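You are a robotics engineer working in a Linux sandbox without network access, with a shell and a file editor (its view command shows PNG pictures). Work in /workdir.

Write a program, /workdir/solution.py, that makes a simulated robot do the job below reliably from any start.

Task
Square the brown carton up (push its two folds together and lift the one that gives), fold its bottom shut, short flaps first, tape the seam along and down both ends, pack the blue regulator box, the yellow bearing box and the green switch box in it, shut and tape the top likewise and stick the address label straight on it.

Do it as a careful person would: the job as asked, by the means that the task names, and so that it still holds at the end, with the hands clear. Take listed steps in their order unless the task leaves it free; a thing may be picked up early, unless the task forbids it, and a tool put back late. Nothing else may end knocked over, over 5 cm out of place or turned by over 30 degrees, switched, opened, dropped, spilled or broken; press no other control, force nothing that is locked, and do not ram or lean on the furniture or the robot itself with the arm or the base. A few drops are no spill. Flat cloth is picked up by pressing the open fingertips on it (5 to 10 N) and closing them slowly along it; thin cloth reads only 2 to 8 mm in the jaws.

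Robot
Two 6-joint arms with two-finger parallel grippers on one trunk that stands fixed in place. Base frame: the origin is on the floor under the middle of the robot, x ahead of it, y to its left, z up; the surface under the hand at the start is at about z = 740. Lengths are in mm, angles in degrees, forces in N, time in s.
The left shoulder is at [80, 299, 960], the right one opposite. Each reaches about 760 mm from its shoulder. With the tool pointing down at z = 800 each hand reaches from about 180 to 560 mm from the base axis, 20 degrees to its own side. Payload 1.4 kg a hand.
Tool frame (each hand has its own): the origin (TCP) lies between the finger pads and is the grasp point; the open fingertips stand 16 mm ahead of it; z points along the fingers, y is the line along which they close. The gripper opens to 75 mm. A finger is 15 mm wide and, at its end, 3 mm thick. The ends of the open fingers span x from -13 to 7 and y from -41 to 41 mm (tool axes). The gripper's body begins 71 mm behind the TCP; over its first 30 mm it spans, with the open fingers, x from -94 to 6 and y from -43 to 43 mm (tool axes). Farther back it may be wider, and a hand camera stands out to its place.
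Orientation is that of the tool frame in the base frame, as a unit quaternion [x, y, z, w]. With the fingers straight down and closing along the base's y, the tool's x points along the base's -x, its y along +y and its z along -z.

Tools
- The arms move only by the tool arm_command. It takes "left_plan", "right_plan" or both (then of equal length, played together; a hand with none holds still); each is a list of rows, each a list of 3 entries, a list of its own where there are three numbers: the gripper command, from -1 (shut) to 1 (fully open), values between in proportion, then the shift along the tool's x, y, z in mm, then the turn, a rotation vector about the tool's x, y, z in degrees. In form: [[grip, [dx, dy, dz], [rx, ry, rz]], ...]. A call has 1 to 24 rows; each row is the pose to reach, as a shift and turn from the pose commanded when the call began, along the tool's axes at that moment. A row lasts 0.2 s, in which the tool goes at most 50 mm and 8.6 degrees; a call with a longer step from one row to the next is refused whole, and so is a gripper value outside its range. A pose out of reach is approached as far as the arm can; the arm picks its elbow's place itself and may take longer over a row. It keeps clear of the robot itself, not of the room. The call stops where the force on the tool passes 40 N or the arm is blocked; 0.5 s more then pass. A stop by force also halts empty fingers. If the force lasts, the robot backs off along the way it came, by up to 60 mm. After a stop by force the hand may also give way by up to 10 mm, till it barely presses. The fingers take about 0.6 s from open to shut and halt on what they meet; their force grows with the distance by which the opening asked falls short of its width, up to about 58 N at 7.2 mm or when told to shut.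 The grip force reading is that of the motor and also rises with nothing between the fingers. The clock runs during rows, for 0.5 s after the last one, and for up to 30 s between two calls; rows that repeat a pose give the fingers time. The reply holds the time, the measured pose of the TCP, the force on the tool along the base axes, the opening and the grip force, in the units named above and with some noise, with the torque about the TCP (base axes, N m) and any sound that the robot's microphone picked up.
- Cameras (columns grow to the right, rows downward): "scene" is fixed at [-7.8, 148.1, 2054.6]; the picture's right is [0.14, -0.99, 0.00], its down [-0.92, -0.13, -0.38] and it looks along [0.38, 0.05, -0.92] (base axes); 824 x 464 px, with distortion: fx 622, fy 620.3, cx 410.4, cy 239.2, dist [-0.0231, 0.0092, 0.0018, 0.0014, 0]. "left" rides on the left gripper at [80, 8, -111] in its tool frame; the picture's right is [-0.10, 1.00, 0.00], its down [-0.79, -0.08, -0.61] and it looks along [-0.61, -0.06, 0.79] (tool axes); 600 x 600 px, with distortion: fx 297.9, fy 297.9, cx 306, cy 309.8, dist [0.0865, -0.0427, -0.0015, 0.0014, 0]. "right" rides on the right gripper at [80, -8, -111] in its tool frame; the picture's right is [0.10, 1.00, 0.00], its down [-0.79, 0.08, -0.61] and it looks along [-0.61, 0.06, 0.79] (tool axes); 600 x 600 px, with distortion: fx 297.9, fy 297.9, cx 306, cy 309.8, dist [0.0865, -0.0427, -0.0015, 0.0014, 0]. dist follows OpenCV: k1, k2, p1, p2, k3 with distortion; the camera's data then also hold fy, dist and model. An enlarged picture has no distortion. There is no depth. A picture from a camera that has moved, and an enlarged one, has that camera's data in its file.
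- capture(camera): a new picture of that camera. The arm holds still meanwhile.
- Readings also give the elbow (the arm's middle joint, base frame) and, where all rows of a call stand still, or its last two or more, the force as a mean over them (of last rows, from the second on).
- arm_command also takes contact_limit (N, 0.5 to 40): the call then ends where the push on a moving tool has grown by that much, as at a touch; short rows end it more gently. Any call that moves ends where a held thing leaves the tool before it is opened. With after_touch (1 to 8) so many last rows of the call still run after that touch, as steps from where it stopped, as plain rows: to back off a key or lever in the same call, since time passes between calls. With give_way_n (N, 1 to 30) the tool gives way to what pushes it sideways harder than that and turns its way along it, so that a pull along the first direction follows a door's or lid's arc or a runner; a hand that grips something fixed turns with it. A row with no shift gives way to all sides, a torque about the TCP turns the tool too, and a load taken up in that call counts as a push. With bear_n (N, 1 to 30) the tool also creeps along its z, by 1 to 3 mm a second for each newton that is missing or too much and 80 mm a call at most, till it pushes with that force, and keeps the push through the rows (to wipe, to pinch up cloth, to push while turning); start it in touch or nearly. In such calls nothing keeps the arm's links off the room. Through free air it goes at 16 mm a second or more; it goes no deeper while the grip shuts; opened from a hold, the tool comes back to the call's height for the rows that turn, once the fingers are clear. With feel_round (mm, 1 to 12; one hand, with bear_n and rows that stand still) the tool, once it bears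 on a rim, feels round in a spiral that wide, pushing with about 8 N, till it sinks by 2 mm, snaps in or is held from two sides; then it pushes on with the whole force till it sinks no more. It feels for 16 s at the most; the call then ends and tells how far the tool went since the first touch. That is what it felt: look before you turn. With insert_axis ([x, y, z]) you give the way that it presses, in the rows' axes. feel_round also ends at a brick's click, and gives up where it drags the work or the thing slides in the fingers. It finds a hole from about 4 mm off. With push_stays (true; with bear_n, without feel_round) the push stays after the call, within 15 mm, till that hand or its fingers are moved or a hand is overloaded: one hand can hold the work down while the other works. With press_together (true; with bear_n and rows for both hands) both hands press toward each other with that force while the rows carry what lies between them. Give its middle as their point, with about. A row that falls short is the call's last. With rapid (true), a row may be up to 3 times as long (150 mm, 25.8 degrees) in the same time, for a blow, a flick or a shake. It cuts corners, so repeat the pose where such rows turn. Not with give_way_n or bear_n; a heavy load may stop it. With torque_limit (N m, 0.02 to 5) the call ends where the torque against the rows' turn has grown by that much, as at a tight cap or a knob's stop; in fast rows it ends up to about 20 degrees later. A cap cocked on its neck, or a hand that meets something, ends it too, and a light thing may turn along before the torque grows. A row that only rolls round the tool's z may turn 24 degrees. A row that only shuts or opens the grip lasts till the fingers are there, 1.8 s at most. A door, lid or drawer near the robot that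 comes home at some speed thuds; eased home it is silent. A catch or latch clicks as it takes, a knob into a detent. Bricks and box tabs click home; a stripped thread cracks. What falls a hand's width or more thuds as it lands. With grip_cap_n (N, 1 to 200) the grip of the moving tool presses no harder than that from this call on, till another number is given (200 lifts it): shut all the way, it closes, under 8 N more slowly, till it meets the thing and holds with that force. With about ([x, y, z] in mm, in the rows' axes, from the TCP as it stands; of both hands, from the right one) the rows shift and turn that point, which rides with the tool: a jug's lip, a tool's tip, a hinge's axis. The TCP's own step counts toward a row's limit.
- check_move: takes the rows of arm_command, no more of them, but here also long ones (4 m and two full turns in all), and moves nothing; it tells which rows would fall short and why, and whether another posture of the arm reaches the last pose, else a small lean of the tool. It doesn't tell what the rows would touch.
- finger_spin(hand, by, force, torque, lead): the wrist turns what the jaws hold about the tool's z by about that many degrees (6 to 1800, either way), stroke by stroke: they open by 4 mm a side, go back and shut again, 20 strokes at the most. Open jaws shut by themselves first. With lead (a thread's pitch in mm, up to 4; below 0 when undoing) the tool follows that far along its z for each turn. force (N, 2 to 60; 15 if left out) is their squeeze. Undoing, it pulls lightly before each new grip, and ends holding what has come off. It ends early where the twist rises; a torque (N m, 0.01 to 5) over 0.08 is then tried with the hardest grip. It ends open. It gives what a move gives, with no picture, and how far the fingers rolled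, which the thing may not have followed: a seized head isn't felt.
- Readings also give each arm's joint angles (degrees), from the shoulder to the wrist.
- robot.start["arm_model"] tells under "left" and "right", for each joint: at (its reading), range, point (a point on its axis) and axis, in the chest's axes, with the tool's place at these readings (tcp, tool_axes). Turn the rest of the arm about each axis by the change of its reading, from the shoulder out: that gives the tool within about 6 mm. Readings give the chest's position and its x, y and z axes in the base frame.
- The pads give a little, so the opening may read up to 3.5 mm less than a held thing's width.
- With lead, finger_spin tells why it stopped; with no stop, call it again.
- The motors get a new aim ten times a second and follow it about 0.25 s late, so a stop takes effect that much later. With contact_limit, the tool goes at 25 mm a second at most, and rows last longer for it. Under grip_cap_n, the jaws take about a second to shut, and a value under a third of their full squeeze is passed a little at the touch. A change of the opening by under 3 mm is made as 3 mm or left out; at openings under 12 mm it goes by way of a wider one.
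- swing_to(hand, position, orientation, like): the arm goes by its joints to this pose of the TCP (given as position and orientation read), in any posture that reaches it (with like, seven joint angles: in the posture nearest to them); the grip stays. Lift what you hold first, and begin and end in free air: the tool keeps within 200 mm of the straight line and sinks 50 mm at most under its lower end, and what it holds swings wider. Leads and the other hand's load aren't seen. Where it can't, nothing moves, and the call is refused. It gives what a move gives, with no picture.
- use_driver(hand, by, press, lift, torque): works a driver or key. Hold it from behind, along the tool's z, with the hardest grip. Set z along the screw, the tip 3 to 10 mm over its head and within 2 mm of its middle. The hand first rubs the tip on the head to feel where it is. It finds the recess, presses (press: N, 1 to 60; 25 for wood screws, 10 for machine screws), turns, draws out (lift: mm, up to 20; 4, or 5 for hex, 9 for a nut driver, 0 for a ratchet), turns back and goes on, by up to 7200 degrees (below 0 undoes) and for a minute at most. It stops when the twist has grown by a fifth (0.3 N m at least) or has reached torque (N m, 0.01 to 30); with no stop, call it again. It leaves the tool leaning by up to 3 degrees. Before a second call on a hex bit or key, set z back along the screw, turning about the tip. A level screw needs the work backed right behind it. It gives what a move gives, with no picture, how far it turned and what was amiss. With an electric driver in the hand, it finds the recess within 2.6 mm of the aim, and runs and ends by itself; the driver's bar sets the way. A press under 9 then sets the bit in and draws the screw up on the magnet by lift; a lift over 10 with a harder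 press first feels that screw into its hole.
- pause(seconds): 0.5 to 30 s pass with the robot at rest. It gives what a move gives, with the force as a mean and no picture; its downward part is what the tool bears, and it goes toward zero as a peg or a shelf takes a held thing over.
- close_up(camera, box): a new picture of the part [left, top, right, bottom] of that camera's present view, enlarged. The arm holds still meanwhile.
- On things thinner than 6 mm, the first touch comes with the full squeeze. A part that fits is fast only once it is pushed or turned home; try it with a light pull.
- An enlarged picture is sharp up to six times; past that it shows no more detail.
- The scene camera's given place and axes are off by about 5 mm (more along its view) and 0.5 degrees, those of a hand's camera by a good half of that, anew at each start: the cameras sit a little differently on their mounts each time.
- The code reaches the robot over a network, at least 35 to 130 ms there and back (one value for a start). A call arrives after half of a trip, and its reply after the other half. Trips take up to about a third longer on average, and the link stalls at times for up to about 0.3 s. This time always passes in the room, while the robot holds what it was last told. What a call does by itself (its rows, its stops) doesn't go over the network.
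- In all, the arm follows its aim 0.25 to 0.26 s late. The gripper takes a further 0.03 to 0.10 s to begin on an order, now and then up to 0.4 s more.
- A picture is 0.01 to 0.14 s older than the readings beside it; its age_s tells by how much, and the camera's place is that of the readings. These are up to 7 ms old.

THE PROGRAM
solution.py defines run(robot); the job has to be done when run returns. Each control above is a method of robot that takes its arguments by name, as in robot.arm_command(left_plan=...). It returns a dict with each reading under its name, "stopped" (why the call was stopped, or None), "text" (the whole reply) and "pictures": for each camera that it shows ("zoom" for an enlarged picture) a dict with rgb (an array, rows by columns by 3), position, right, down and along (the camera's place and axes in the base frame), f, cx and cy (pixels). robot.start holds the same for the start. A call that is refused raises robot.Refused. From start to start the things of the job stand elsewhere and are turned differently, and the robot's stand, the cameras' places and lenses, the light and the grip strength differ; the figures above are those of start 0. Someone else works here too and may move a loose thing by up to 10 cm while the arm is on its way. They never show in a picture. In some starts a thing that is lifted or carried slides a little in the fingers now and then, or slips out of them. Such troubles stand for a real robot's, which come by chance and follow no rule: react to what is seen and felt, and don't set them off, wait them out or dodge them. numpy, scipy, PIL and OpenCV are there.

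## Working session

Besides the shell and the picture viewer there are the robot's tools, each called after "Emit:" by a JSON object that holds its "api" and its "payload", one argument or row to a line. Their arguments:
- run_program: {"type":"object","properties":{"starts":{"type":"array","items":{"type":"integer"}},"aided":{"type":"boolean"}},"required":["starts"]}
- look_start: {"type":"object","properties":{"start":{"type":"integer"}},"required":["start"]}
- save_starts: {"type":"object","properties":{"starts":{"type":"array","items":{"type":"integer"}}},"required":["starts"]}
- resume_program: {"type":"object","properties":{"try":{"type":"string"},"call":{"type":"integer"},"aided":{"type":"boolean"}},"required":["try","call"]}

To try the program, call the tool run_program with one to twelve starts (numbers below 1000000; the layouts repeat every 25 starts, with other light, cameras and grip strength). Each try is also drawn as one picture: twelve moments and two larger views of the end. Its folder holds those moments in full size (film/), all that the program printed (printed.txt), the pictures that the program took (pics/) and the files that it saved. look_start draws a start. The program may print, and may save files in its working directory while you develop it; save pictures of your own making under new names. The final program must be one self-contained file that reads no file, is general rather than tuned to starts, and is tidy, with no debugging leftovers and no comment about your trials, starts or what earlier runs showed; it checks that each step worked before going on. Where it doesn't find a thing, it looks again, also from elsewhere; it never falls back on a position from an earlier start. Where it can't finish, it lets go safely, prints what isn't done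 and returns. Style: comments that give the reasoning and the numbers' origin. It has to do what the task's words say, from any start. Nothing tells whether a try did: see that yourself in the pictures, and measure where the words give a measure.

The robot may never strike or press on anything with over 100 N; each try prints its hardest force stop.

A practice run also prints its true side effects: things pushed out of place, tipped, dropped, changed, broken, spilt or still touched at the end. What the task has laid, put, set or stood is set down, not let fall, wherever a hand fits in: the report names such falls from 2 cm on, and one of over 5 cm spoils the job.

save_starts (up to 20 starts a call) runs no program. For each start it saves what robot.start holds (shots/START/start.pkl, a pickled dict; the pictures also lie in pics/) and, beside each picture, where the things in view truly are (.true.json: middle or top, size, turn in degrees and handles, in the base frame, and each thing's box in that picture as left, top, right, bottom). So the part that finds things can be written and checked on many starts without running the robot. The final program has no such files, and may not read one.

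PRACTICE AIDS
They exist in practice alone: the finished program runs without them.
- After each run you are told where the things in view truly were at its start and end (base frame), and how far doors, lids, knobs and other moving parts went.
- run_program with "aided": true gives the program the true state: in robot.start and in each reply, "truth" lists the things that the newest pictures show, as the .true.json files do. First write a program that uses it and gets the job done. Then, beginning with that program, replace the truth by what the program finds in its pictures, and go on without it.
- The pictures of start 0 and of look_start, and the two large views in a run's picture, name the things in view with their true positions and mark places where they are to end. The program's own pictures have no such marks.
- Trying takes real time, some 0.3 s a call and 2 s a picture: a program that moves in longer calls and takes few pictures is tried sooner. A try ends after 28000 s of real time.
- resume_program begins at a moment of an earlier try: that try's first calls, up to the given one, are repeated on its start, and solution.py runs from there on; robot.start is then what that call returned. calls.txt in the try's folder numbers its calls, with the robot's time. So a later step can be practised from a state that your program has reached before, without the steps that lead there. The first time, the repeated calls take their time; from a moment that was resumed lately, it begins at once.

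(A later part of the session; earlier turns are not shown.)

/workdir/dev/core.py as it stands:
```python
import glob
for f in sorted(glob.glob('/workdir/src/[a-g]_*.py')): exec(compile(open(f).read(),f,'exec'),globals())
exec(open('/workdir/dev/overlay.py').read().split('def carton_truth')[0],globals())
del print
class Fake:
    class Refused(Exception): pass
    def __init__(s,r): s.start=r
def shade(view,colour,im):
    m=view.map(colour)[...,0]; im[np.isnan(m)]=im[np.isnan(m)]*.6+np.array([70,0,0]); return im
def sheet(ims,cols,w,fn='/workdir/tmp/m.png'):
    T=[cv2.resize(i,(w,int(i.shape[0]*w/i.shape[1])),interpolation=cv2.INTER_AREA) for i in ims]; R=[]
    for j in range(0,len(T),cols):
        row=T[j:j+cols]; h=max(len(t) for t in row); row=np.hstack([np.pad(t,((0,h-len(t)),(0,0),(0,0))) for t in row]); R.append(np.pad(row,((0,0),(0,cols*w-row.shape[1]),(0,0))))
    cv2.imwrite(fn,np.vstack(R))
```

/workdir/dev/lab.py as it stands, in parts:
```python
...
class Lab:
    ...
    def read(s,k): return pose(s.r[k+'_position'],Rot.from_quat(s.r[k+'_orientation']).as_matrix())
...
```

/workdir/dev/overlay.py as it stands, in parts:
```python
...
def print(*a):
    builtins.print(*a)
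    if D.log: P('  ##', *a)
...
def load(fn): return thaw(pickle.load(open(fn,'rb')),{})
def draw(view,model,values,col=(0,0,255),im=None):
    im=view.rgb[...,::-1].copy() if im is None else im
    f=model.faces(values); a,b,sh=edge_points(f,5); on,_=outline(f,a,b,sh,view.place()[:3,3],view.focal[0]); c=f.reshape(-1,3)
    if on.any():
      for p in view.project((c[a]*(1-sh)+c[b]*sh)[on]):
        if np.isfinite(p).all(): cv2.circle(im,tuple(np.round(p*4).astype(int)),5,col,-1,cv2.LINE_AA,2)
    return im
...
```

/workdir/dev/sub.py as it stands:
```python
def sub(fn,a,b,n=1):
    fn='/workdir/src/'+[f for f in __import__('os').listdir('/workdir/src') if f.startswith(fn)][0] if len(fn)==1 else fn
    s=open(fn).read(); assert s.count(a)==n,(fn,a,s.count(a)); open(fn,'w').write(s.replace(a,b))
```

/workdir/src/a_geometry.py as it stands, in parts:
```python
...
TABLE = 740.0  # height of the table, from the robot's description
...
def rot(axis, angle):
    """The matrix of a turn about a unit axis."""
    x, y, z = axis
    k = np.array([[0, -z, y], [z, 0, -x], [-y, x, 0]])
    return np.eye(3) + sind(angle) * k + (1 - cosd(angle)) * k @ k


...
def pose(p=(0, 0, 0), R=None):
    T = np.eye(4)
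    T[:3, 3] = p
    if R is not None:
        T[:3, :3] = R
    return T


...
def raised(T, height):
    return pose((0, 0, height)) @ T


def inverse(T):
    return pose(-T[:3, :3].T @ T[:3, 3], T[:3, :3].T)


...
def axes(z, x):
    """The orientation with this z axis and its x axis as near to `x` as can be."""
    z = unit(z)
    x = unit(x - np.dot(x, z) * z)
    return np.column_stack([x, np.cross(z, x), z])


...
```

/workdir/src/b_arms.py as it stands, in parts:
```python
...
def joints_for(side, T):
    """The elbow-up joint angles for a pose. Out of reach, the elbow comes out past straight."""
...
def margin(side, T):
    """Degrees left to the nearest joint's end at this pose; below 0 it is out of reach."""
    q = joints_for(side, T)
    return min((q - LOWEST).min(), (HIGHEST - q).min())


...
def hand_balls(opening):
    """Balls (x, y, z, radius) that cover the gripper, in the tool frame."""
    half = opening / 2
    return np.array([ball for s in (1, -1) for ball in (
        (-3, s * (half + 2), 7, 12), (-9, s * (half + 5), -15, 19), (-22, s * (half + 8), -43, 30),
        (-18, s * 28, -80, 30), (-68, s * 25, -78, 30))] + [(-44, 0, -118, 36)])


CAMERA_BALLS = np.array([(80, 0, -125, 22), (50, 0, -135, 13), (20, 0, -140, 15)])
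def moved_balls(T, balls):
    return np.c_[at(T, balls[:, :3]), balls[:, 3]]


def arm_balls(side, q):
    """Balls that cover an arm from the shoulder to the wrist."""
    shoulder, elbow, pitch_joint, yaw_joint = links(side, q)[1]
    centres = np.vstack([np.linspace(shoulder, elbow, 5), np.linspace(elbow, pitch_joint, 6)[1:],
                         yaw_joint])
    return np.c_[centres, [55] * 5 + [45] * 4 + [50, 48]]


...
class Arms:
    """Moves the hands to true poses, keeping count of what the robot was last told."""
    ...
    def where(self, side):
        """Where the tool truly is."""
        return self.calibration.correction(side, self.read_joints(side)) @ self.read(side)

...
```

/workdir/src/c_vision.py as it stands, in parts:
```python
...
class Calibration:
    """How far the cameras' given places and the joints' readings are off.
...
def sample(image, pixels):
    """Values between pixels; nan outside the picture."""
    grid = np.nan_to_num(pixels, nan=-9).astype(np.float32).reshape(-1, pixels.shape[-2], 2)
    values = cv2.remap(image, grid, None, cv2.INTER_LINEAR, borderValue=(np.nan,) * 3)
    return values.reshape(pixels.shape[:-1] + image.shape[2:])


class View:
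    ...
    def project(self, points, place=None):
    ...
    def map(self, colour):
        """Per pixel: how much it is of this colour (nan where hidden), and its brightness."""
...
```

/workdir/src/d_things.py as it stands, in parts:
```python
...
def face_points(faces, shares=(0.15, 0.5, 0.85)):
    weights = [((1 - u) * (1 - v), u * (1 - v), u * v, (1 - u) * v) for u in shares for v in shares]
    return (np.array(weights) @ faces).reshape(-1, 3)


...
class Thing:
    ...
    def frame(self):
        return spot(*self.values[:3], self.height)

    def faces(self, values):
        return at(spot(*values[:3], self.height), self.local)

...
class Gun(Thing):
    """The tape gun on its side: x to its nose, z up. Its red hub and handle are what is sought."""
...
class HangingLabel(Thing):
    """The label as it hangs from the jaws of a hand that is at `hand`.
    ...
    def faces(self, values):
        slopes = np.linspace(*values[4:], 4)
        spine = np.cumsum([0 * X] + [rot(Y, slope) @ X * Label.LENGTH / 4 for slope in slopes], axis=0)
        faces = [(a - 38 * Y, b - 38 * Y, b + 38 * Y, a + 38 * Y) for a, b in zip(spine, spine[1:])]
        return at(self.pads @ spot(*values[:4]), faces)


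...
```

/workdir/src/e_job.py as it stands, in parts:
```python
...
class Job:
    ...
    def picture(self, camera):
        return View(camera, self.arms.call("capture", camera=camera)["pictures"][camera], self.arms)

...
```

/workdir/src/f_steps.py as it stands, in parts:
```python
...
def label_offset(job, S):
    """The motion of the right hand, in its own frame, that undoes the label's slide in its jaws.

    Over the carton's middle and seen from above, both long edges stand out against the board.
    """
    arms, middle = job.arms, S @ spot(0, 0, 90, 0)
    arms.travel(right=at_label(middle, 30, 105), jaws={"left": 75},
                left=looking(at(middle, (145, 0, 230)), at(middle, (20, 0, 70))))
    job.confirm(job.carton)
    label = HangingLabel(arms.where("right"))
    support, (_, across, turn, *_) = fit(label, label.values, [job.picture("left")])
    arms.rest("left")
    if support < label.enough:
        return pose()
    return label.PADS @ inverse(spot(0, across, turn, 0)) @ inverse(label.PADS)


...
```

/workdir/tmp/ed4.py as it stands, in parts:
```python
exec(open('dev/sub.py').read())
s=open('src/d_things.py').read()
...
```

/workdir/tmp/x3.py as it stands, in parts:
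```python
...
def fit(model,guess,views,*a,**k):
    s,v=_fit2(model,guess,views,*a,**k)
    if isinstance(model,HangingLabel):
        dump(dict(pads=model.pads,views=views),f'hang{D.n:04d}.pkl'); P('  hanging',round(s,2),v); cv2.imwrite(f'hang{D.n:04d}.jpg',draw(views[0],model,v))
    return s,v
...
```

View /workdir/tmp/m.png

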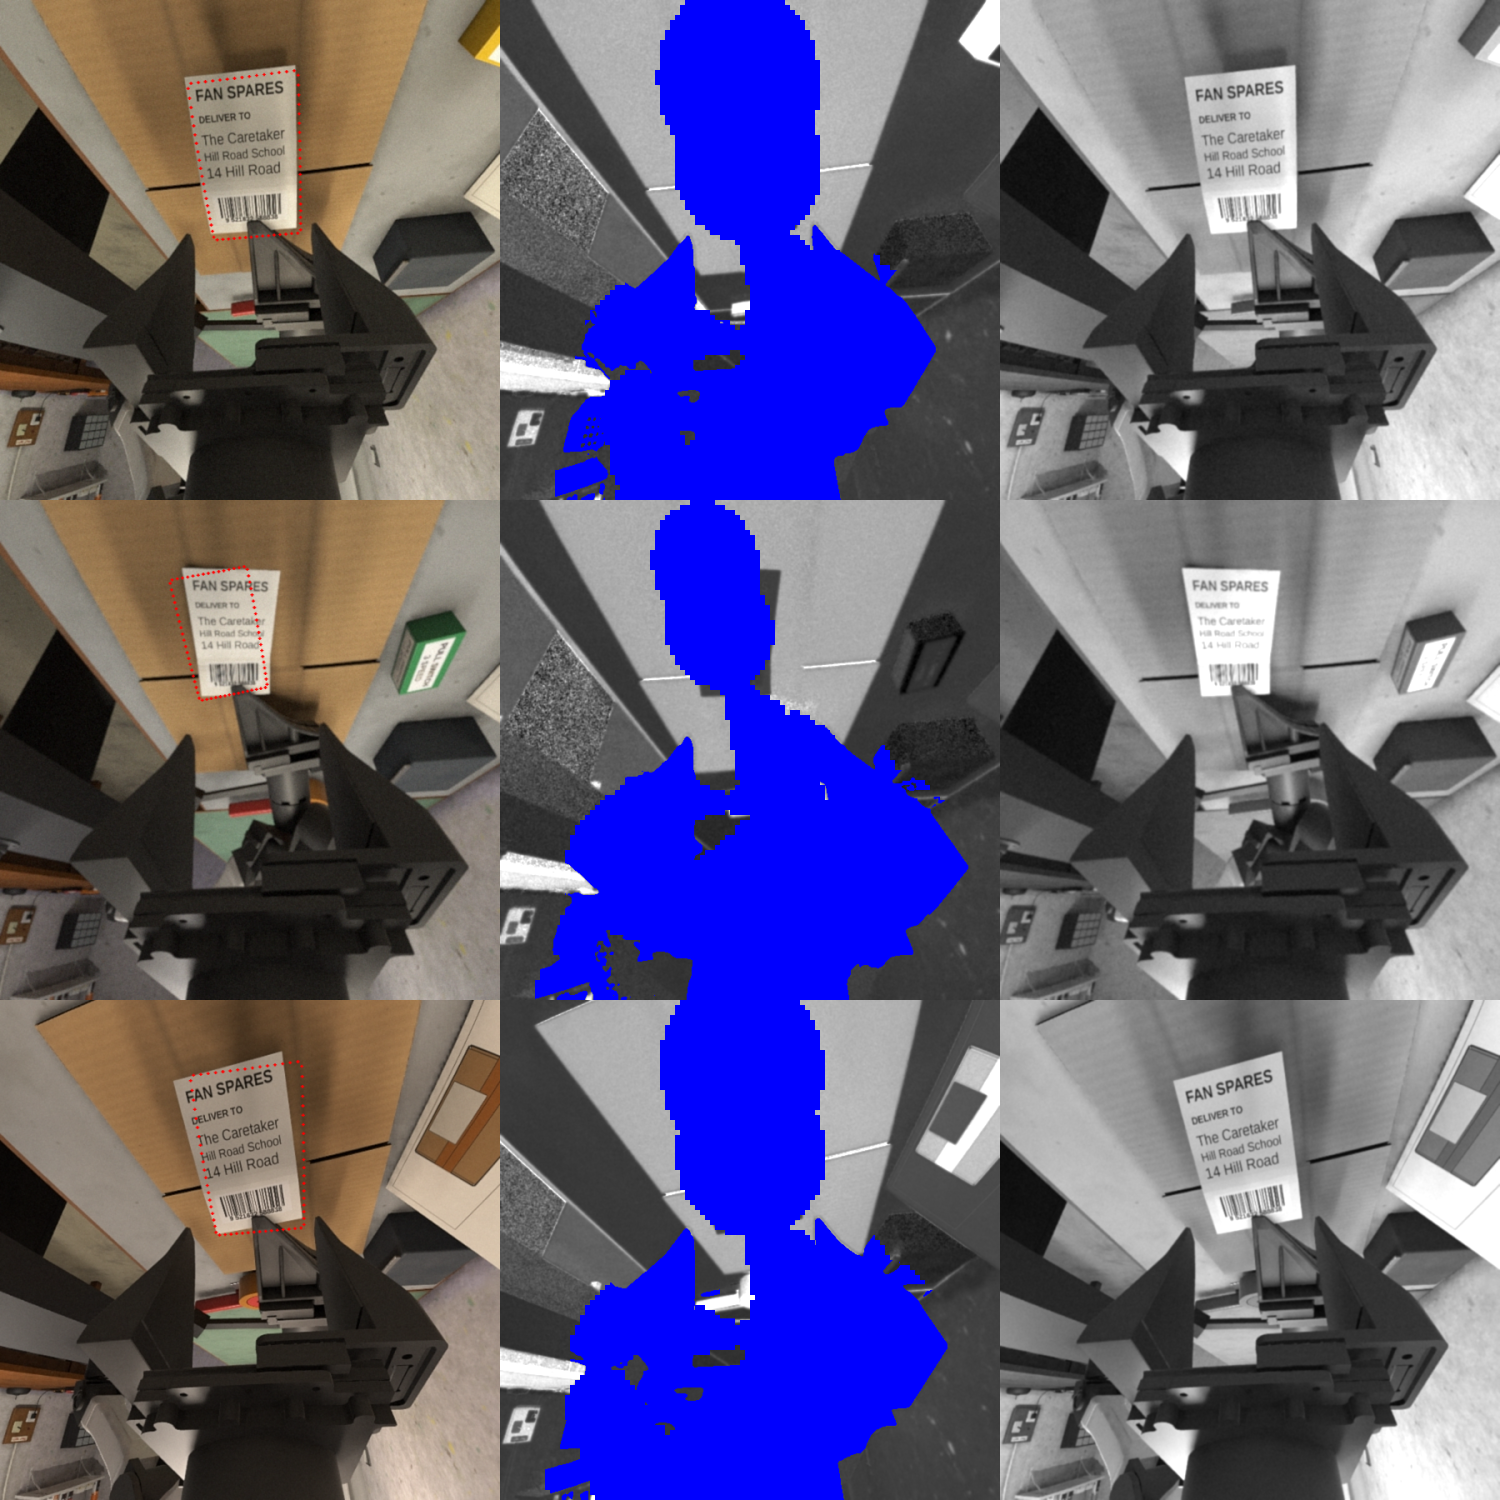

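```bash
cd /workdir; cat > tmp/t5.py <<'E'
exec(open('/workdir/dev/core.py').read())
ims=[]
for s in (3,21,14):
    d=load(glob.glob(f'/workdir/runs/086_start{s}/hang*.pkl')[0]); m=HangingLabel(d['pads']@inverse(HangingLabel.PADS))
    v=d['views'][0]; v.hidden[:]=0; v.maps={}
    for t0 in (-8,8,0):
        g=m.values.copy(); g[2]=t0; sup,val=fit(m,g,[v]); print(s,t0,round(sup,2),val)
    ims.append(draw(v,m,val)[:400,100:500])
    w=v.map('warmth'); f=m.faces(val); px=v.project(face_points(f,(0.3,0.7))); print(np.round(sample(w,px)[:,0],2).tolist())
    a=v.map('grey')[...,0]
    im=np.clip(np.nan_to_num(a,nan=0)*255,0,255).astype(np.uint8); im=np.dstack([im]*3); im[np.isnan(a)]=(255,0,0); ims.append(im[:400,100:500])
sheet(ims,6,300)
E
python3 tmp/t5.py; cat tmp/x3.py
```

```text
3 -8 0.78 [ 3.9  2.8 -0.7 -1.5  3.6 21.9]
3 8 0.78 [ 3.9  2.7 -0.6 -1.4  3.7 21.9]
3 0 0.78 [ 3.9  2.8 -0.7 -1.5  3.7 21.9]
[0.03999999910593033, 0.019999999552965164, 0.03999999910593033, 0.009999999776482582, 0.03999999910593033, 0.019999999552965164, 0.07999999821186066, 0.07000000029802322, 0.03999999910593033, 0.07000000029802322, 0.03999999910593033, 0.05000000074505806, 0.05000000074505806, 0.05999999865889549, 0.05000000074505806, 0.03999999910593033]
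21 -8 0.62 [-1.8 -1.9 -7.8  1.6 -1.3 15.4]
21 8 0.64 [-1.7 -2.4 -6.9  1.4 -0.5 14.9]
21 0 0.66 [-1.8 -2.  -7.5  1.5 -1.1 15.1]
[0.029999999329447746, 0.009999999776482582, 0.009999999776482582, -0.009999999776482582, 0.009999999776482582, 0.029999999329447746, -0.0, 0.019999999552965164, 0.0, 0.009999999776482582, 0.009999999776482582, 0.019999999552965164, 0.019999999552965164, -0.0, 0.019999999552965164, 0.009999999776482582]
14 -8 0.8 [ 3.5  0.6  6.2 -1.3  3.5 21.5]
14 8 0.8 [ 3.6  0.5  6.3 -1.3  3.5 21.6]
14 0 0.8 [ 3.5  0.6  6.3 -1.3  3.5 21.6]
[0.03999999910593033, 0.029999999329447746, 0.03999999910593033, 0.029999999329447746, 0.03999999910593033, 0.03999999910593033, 0.10000000149011612, 0.05999999865889549, 0.05000000074505806, 0.07000000029802322, 0.03999999910593033, 0.03999999910593033, 0.05000000074505806, 0.05000000074505806, 0.05999999865889549, 0.03999999910593033]

# ---- scenario: label on the flat carton with a skewed pinch; gun rolled over twice
SKEW={3:0,21:7,14:-7}
_at_label=at_label
def x_peel(job):
    global at_label
    k=HangingLabel.PADS@spot(0,0,SKEW[D.start],0)@inverse(HangingLabel.PADS)
    at_label=lambda L,a,h:_at_label(L,a,h)@(k if L[2,3]>100 else pose())
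    try: return peel_label(job)
    finally: at_label=_at_label
class Flat:
    def __init__(s,f): s.frame=f
def x_stick(job):
    global _look
    if not hasattr(D,'S'): D.S=spot(*at(job.carton.frame,(0,10,0))[:2],0,751); P('target',D.S[:2,3]-(42.5,0))
    look=Job.look
    def fake(self): look(self); return Flat(D.S)
    Job.look=fake
    try: return stick_label(job)
    finally: Job.look=look
_fit2=fit
def fit(model,guess,views,*a,**k):
    s,v=_fit2(model,guess,views,*a,**k)
    if isinstance(model,HangingLabel):
        dump(dict(pads=model.pads,views=views),f'hang{D.n:04d}.pkl'); P('  hanging',round(s,2),v); cv2.imwrite(f'hang{D.n:04d}.jpg',draw(views[0],model,v))
    return s,v
def survey(job):
    arms=job.arms; g=job.gun
    for shift,swing in (None,None),(0,0),(-100,30):
        arms.rest('right') if shift is None else arms.travel(right=viewpoint('right',g.frame[:3,3]+shift*X,swing))
        views=job.views(g,190); dump(dict(models=[g],views=views,radius=190,turn=180,truth={k:D.T[k] for k in D.cur}),f'g{D.n:04d}.pkl')
        cv2.imwrite(f'g{D.n:04d}.jpg',strip([draw(w,g,g.values) for w in views])); P('  survey',D.n,g.upside_down,g.values,truth_of('tape gun'))
    t=D.T['red tape gun']; g.values=np.r_[np.array(t['centre'][:2])+D.bias,t['yaw']]; arms.blocks[g.name]=g.block()
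_sight=Job.sight
def sight(self,*things,**k):
    if isinstance(things[0],Gun) and things[0].upside_down:
        views=self.views(things[0],130); dump(dict(models=[things[0]],views=views,radius=130,turn=40,truth={k:D.T[k] for k in D.cur}),f'g{D.n:04d}.pkl'); return things[0]
    return _sight(self,*[t for t in things if not getattr(t,'upside_down',0)],**k)
Job.sight=sight
def x_roll(job):
    if not hasattr(D,'bias'): D.bias=job.gun.values[:2]-D.T['red tape gun']['centre'][:2]; P('bias',D.bias)
    roll_gun(job); survey(job); return True
def x_carry(job,G):
    carry_gun(job,G); survey(job); return True
def plan(job):
    first=[(find_carton,),(calibrate,),(find_tools,)]
    if D.start in SKEW: return {'a':first+[(x_peel,),(x_stick,)]}
    return {'a':first+[(move_gun,TURNING_PLACE@pose(34*Y)),(x_roll,),(x_carry,spot(440,-260,{4:-20,11:20,12:60}[D.start],769)),(x_carry,TURNING_PLACE),(x_roll,),(move_gun,GUN_PARK)]}
```

View /workdir/tmp/m.png

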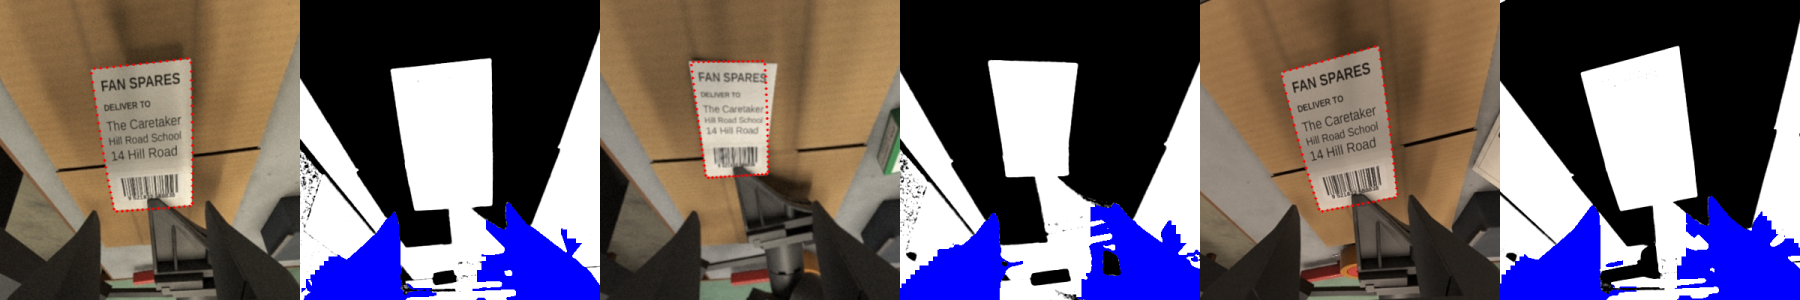

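```bash
cd /workdir; python3 - <<'E'
exec(open('dev/sub.py').read())
sub('f','''    label = HangingLabel(arms.where("right"))
    support, (_, across, turn, *_) = fit(label, label.values, [job.picture("left")])
''','''    label, view = HangingLabel(arms.where("right")), job.picture("left")
    view.hidden[:] = 0  # what a hand carries is masked along with it
    support, (_, across, turn, *_) = fit(label, label.values, [view])
''')
E
cat src/b_arms.py; cat > tmp/t6.py <<'E'
exec(open('/workdir/dev/core.py').read())
import pickle
r=pickle.load(open('/workdir/shots/4/start.pkl','rb')); arms=Arms(Fake(r),Calibration())
g=Gun(True,(485,-500,85)); level=pose((-60,-17,0)*g.mirror,axes(-Y,X)); start=g.frame@level
for p in (10,14,18,22):
  for roll in (0,180):
    for back in (-3,40):
        T=raised(start@pose((0,0,-back),rot(X,p)@rot(Z,-roll)),6); q=joints_for('right',T)
        B=arm_balls('right',q); H=moved_balls(T,np.vstack([hand_balls(56),CAMERA_BALLS]))
        print(p,roll,back,round(margin('right',T),1),np.round(B[:,2]-B[:,3]-TABLE)[-6:],round((H[:,2]-H[:,3]-TABLE).min()),np.round(B[-4:,:2]).tolist())
E
python3 tmp/t6.py
```

```text
# ---------------------------------------------------------------------------- kinematics
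# From robot.start["arm_model"]: a base turn, three parallel joints, a wrist yaw and a roll.
# The readings' third entry is no joint and is left out.

UPPER_ARM, FOREARM, WRIST_LINK = 264.0, 252.2, 74.0
ELBOW_CROOK = 13.76  # the forearm's bend: the arm is straight at this elbow reading
WRIST_TO_TCP = np.array([44.3, 0, 166.0])
# The elbow stays 15 degrees bent; any straighter, the robot may bend it the wrong way.
LOWEST = np.array([-148, -88, ELBOW_CROOK + 15, -88, 2, -118])
HIGHEST = np.array([173, 118, 175, 88, 178, 118])
# N m per radian, from how far the joints trail under the tape gun's weight.
STIFFNESS = np.array([80, 80, 80, 10, 10, 10.0])

FINGERTIP = (-3, 0, 16)  # the middle of the fingers' ends, in the tool frame
FINGER_BACK = (7, 0, 16)  # the end of their straight side; the other side slopes away


def arm_base(side):
    return np.array([60.0, 300 * SIGN[side], 960])


def links(side, q):
    """The tool's pose, and the places of shoulder, elbow and the two wrist joints."""
    s = -SIGN[side]
    heading = rot(Z, s * q[0])
    pitch = q[1] + q[2] + q[3]
    points = [arm_base(side) + 20 * heading[:, 0]]
    for length, a in ((UPPER_ARM, q[1]), (FOREARM, q[1] + q[2] - ELBOW_CROOK), (WRIST_LINK, pitch)):
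        points.append(points[-1] + length * (sind(a) * heading[:, 0] + cosd(a) * Z))
    R = heading @ rot(Y, pitch) @ rot(X, s * (q[4] - 90)) @ rot(Z, s * q[5])
    return pose(points[-1] + R @ WRIST_TO_TCP, R), np.array(points)


def tool_at(side, q):
    return links(side, q)[0]


def own_weight(side, q):
    """The torques on the three parallel joints from 8 N at elbow and wrist and 10 N in the hand."""
    T, points = links(side, q)
    out = np.vstack([points[:3], at(T, (-44, 0, -100))]) @ unit(points[0] - arm_base(side))
    return np.triu(out - out[:3, None]) @ (0, 8, 8, 10) / 1000


def joints_for(side, T):
    """The elbow-up joint angles for a pose. Out of reach, the elbow comes out past straight."""
    s = -SIGN[side]
    wrist = at(T, -WRIST_TO_TCP) - arm_base(side)
    heading = np.degrees(np.arctan2(wrist[1], wrist[0]))
    R = rot(Z, -heading) @ T[:3, :3]
    pitch = wrap(np.degrees(np.arctan2(R[0, 2], R[2, 2])) - 150) + 150
    yaw = -np.degrees(np.arcsin(np.clip(R[1, 2], -1, 1)))
    rest = (rot(Y, pitch) @ rot(X, yaw)).T @ R
    roll = np.degrees(np.arctan2(rest[1, 0], rest[0, 0]))
    out = norm(wrist[:2]) - 20 - WRIST_LINK * sind(pitch)
    up = wrist[2] - WRIST_LINK * cosd(pitch)
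    span = np.hypot(out, up)
    bend = np.arccos(np.clip((span ** 2 - UPPER_ARM ** 2 - FOREARM ** 2)
                             / (2 * UPPER_ARM * FOREARM), -1, 1))
    shoulder = np.degrees(np.arctan2(out, up)
                          - np.arctan2(FOREARM * np.sin(bend), UPPER_ARM + FOREARM * np.cos(bend)))
    elbow = np.degrees(bend) + ELBOW_CROOK
    too_far = max(0, span - UPPER_ARM - FOREARM)
    return np.array([s * heading, shoulder, elbow - too_far / 4, pitch - shoulder - elbow,
                     90 + s * yaw, s * roll])


def margin(side, T):
    """Degrees left to the nearest joint's end at this pose; below 0 it is out of reach."""
    q = joints_for(side, T)
    return min((q - LOWEST).min(), (HIGHEST - q).min())


def with_point(place, R, point=FINGERTIP):
    """The pose of this orientation that brings a point of the tool to a place."""
    return pose(np.asarray(place, float) - R @ point, R)


def bearing(side, T, *loads):
    """The command that leaves the soft arm at T under outer loads, each (place, force)."""
    q = joints_for(side, T)
    here = tool_at(side, q)
    torque = np.zeros(6)
    for i, step in enumerate(np.eye(6) * 0.01):
        moved = tool_at(side, q + step) @ inverse(here)
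        work = sum((at(moved, place) - place) @ force for place, force in loads)
        torque[i] = work / 1000 / np.radians(0.01)
    return tool_at(side, q - np.degrees(torque / STIFFNESS)) @ inverse(here) @ T


def pressing(side, T, force, point=FINGERTIP):
    """The command with which a point of the tool, held up at T, pushes with this force."""
    return bearing(side, T, (at(T, point), -np.asarray(force, float)))


def leaned(side, T, point=FINGERTIP):
    """T tipped outward about a point of the tool, as little as it takes to come within reach."""
    outward = unit((T[:3, 3] - arm_base(side)) * (1, 1, 0))
    for lean in range(0, 61, 3):
        tipped = with_point(at(T, point), rot(np.cross(outward, Z), lean) @ T[:3, :3], point)
        if margin(side, tipped) > 5:
            return tipped
    return T


def hand_balls(opening):
    """Balls (x, y, z, radius) that cover the gripper, in the tool frame."""
    half = opening / 2
    return np.array([ball for s in (1, -1) for ball in (
        (-3, s * (half + 2), 7, 12), (-9, s * (half + 5), -15, 19), (-22, s * (half + 8), -43, 30),
        (-18, s * 28, -80, 30), (-68, s * 25, -78, 30))] + [(-44, 0, -118, 36)])


CAMERA_BALLS = np.array([(80, 0, -125, 22), (50, 0, -135, 13), (20, 0, -140, 15)])


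def moved_balls(T, balls):
    return np.c_[at(T, balls[:, :3]), balls[:, 3]]


def arm_balls(side, q):
    """Balls that cover an arm from the shoulder to the wrist."""
    shoulder, elbow, pitch_joint, yaw_joint = links(side, q)[1]
    centres = np.vstack([np.linspace(shoulder, elbow, 5), np.linspace(elbow, pitch_joint, 6)[1:],
                         yaw_joint])
    return np.c_[centres, [55] * 5 + [45] * 4 + [50, 48]]


def clearance(balls, blocks, others):
    """The least room between balls and the table, blocks (pose, half sizes) and other balls."""
    room = [balls[:, 2] - TABLE, (norm(balls[:, None, :3] - others[:, :3]) - others[:, 3]).min(1)]
    for T, half in blocks:
        beyond = np.abs(at(inverse(T), balls[:, :3])) - half
        room.append(norm(np.maximum(beyond, 0)) + np.minimum(beyond.max(1), 0))
    return (np.min(room, axis=0) - balls[:, 3]).min()


# ---------------------------------------------------------------------------- moving the arms

def other(side):
    return SIDES[side == "left"]


def both(make):
    """A pose or a list of poses for each hand, as the arguments of a move."""
    return {side: make(side) for side in SIDES}


HAND_CAMERA = np.array([80, 0, -111])  # in the tool frame
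SIGHT = rot(Y, -16) @ Z  # the middle of its free view: 22 degrees above the fingertips


def looking(eye, target, roll=0):
    """The tool's pose with its camera at `eye`; at roll 0 the fingers are beyond the target."""
    R = axes(np.subtract(target, eye), -Z) @ rot(Z, roll) @ rot(Y, 16)
    return with_point(eye, R, HAND_CAMERA)


def viewpoint(side, target, swing=0):
    """A pose in reach from which the hand's camera looks down on a place."""
    back = rot(Z, swing) @ unit((arm_base(side) - target) * (1, 1, 0))
    poses = [looking(target + back * distance + 290 * Z, target, roll)
             for distance in range(100, 400, 40) for roll in (0, 30, -30)]
    return next((T for T in poses if margin(side, T) > 8), REST[side])


# Beside the work, out of the scene camera's way and with the whole carton in the hands' view.
REST = both(lambda side: looking((230, 390 * SIGN[side], 1050), (425, 0, 850), 15 * SIGN[side]))


class Arms:
    """Moves the hands to true poses, keeping count of what the robot was last told."""

    ROW = 0.2  # s a row lasts

    def __init__(self, robot, calibration):
        self.robot, self.calibration = robot, calibration
        self.reading = robot.start
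        self.aim = both(self.read)  # commands are relative to the last one, so it has to be known
        self.adrift = set(SIDES)  # hands whose aim is known only to within the joints' friction
        self.jaws = both(self.opening)
        self.carried = both(lambda side: np.zeros((0, 4)))  # balls round a held thing
        self.blocks = {}  # what stands in the way, by name
        self.moves = 0  # tells whether anything may have changed since a look
        self.heard = ""  # the sounds during the last move

    def call(self, name, **arguments):
        try:
            reply = getattr(self.robot, name)(**arguments)
        except self.robot.Refused as refusal:
            raise Setback(f"the robot refused: {refusal}")
        if "left_position" in reply:
            self.reading = reply
        return reply

    def read(self, side):
        turn = Rotation.from_quat(self.reading[side + "_orientation"]).as_matrix()
        return pose(self.reading[side + "_position"], turn)

    def read_joints(self, side):
        return np.delete(self.reading[side + "_joint angles"], 2)

    def opening(self, side):
        return self.reading[side + "_opening"]

    def true_joints(self, side):
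        q = self.read_joints(side)
        return q + self.calibration.offsets(side, q)

    def where(self, side):
        """Where the tool truly is."""
        return self.calibration.correction(side, self.read_joints(side)) @ self.read(side)

    def goal(self, side):
        """Where the tool would truly be if nothing held it back."""
        return self.calibration.correction(side, joints_for(side, self.aim[side])) @ self.aim[side]

    def command(self, side, T):
        """What the robot has to be told for a true pose; cut back to the joints' ranges."""
        q = joints_for(side, T)
        q[2] = max(q[2], ELBOW_CROOK)
        q -= self.calibration.offsets(side, q)
        # Shoulder and wrist make up for the elbow, so that the tool merely falls short.
        q += max(LOWEST[2] - q[2], 0) * np.array([0, -0.5, 1, -0.5, 0, 0])
        return tool_at(side, np.clip(q, LOWEST, HIGHEST))

    def balls(self, side, q):
        on_tool = np.vstack([hand_balls(self.jaws[side]), CAMERA_BALLS, self.carried[side]])
        return np.vstack([moved_balls(tool_at(side, q), on_tool), arm_balls(side, q)])

    def move(self, speed=150, turn=35, jaws=None, wait=0, **ways):
        """Go straight through the poses given for each hand, both keeping step.

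        `jaws` gives openings by hand, `wait` the seconds to stay at the end. A stop is a Setback.
        """
        ways = {side: [self.command(side, T) for T in np.reshape(way, (-1, 4, 4))]
                for side, way in ways.items()}
        rows = {side: [self.aim[side]] for side in ways}
        for i in range(max(map(len, ways.values()))):
            legs = {side: (rows[side][-1], way[min(i, len(way) - 1)]) for side, way in ways.items()}
            seconds = max(max(np.divide(gap(*leg), (speed, turn))) for leg in legs.values())
            # Near full reach a short way is a wide turn of the joints, which trail unevenly.
            swing = max(np.abs(joints_for(side, A) - joints_for(side, B)).max() for side, (A, B) in legs.items())
            count = int(max(seconds, swing / 45) / self.ROW) + 1
            for side, leg in legs.items():
                rows[side] += [blend(*leg, (k + 1) / count) for k in range(count)]
        self.jaws.update(jaws or {})
        self.play({side: path[1:] + path[-1:] * round(wait / self.ROW)
                   for side, path in rows.items()})

    def play(self, rows, **options):
        """Send commands row by row, in calls of the 24 rows that the robot takes at most."""
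        self.heard = ""
        for first in range(0, max(map(len, rows.values())), 24):
            plans = {}
            for side, path in rows.items():
                steps = [inverse(self.aim[side]) @ T for T in path[first:first + 24]]
                grip = float(np.clip(self.jaws[side] / 37.5 - 1, -1, 1))
                plans[side + "_plan"] = [[grip, T[:3, 3].round(2).tolist(),
                                          turn_of(T[:3, :3]).round(3).tolist()] for T in steps]
            reply = self.call("arm_command", **plans, **options)
            self.moves += 1
            self.heard += " ".join(line for line in reply["text"].split("\n") if line.startswith("heard"))
            for side, path in rows.items():
                # After a stop the robot takes the measured pose as its command.
                self.aim[side] = self.read(side) if reply["stopped"] else path[first:first + 24][-1]
            if "out of reach" in reply["text"]:
                self.adrift |= set(rows)
            if reply["stopped"]:
                self.adrift = set(SIDES)  # a hand that only held still may be stopped as well
                raise Setback(f"the arm stopped: {reply['stopped']}")

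    def fingers(self, side, opening, force=None):
        """Set the jaws and give them the second they take; returns the opening reached."""
        self.jaws[side] = opening
        self.play({side: [self.aim[side]] * 5}, **({"grip_cap_n": force} if force else {}))
        return self.opening(side)

    def settle(self, side, T, **options):
        """Go to T and make up for what friction left of the way (8 mm with a level hand).

        Once they move again the joints slip a little farther than told, so three quarters will do.
        """
        self.move(**{side: T}, **options)
        short = T[:3, 3] - self.where(side)[:3, 3]
        if norm(short) > 25:
            raise Setback(f"something is in the {side} hand's way")
        if norm(short) > 2:
            self.move(**{side: pose(0.75 * short) @ T}, **options)

    def route(self, side, T, others):
        """Joint angles on a short way to T that keeps 20 mm clear, or comes nearest to that."""
        def detours(end):
            return [], [raised(end, 70)], [pose((-30, 60 * SIGN[side], 130)) @ end]

        start = self.goal(side)
        blocks = list(self.blocks.values())
        least, best = np.inf, None
        for vias in itertools.product(detours(start), ([], [REST[side]]), detours(T)):
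            stops = [start, *(leaned(side, V) for V in sum(vias, [])), T]
            stops = np.clip([joints_for(side, stop) for stop in stops], LOWEST, HIGHEST)
            way = [q for a, b in zip(stops, stops[1:])
                   for q in np.linspace(a, b, int(np.abs(b - a).max() / 4) + 2)[1:]]
            cost = 30 * len(way)
            for q in way:
                if cost < least:
                    cost += max(20 - clearance(self.balls(side, q), blocks, others), 0) ** 2
            if cost < least:
                least, best = cost, way
        return best

    def travel(self, jaws=None, **goals):
        """Take the hands through free air, by their joints and round what is in the way."""
        self.jaws.update(jaws or {})
        ways = {}
        for side, T in goals.items():
            mate = other(side)
            there = joints_for(mate, goals[mate]) if mate in goals else self.true_joints(mate)
            ways[side] = [tool_at(side, q) for q in self.route(side, T, self.balls(mate, there))]
        self.move(speed=230, turn=42, **ways)
        for side in self.adrift & set(goals):
            # swing_to is the one absolute command, so it makes the aim known again.
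            aim = self.aim[side]
            self.call("swing_to", hand=side, position=aim[:3, 3].tolist(),
                      orientation=Rotation.from_matrix(aim[:3, :3]).as_quat().tolist(),
                      like=list(self.reading[side + "_joint angles"]))
            self.adrift.remove(side)

    def rest(self, *sides):
        sides = [side for side in sides or SIDES
                 if side in self.adrift or max(gap(self.goal(side), REST[side])) > 15]
        if sides:
            self.travel(**{side: REST[side] for side in sides})
10 0 -3 8.1 [236. 186. 136.  87.  32.  16.] -23 [[242.0, -520.0], [248.0, -527.0], [253.0, -533.0], [299.0, -588.0]]
10 0 40 3.6 [240. 190. 139.  89.  34.  16.] -23 [[212.0, -520.0], [214.0, -523.0], [216.0, -526.0], [256.0, -585.0]]
10 180 -3 -7.0 [236. 185. 135.  85.  29.  16.] -23 [[255.0, -458.0], [253.0, -456.0], [251.0, -455.0], [307.0, -500.0]]
10 180 40 -14.5 [233. 183. 134.  85.  30.  16.] -23 [[226.0, -460.0], [219.0, -453.0], [212.0, -446.0], [264.0, -496.0]]
14 0 -3 16.2 [252. 203. 153. 104.  50.  27.] -20 [[243.0, -518.0], [250.0, -527.0], [257.0, -535.0], [302.0, -589.0]]
14 0 40 12.3 [257. 207. 157. 107.  52.  27.] -20 [[212.0, -518.0], [216.0, -523.0], [219.0, -528.0], [259.0, -585.0]]
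14 180 -3 0.6 [253. 203. 152. 102.  46.  27.] -20 [[254.0, -456.0], [254.0, -456.0], [254.0, -456.0], [309.0, -500.0]]
14 180 40 -6.5 [252. 202. 152. 103.  48.  27.] -20 [[226.0, -458.0], [221.0, -453.0], [215.0, -448.0], [266.0, -497.0]]
18 0 -3 24.4 [266. 218. 169. 121.  67.  38.] -16 [[244.0, -517.0], [252.0, -527.0], [261.0, -538.0], [305.0, -589.0]]
18 0 40 21.1 [273. 223. 174. 124.  70.  38.] -16 [[213.0, -517.0], [219.0, -524.0], [224.0, -531.0], [262.0, -585.0]]
18 180 -3 8.5 [270. 219. 169. 119.  63.  38.] -16 [[254.0, -455.0], [256.0, -456.0], [258.0, -458.0], [312.0, -501.0]]
18 180 40 2.0 [271. 220. 170. 120.  65.  38.] -16 [[226.0, -456.0], [223.0, -453.0], [220.0, -450.0], [270.0, -497.0]]
22 0 -3 32.5 [280. 232. 184. 136.  84.  49.] -12 [[245.0, -516.0], [256.0, -528.0], [267.0, -540.0], [309.0, -589.0]]
22 0 40 29.7 [287. 238. 189. 140.  86.  49.] -12 [[215.0, -515.0], [222.0, -525.0], [229.0, -534.0], [266.0, -586.0]]
22 180 -3 14.3 [285. 235. 185. 134.  79.  49.] -12 [[255.0, -453.0], [259.0, -456.0], [264.0, -460.0], [316.0, -501.0]]
22 180 40 10.7 [288. 237. 187. 136.  81.  49.] -12 [[226.0, -453.0], [226.0, -453.0], [225.0, -453.0], [274.0, -497.0]]
```

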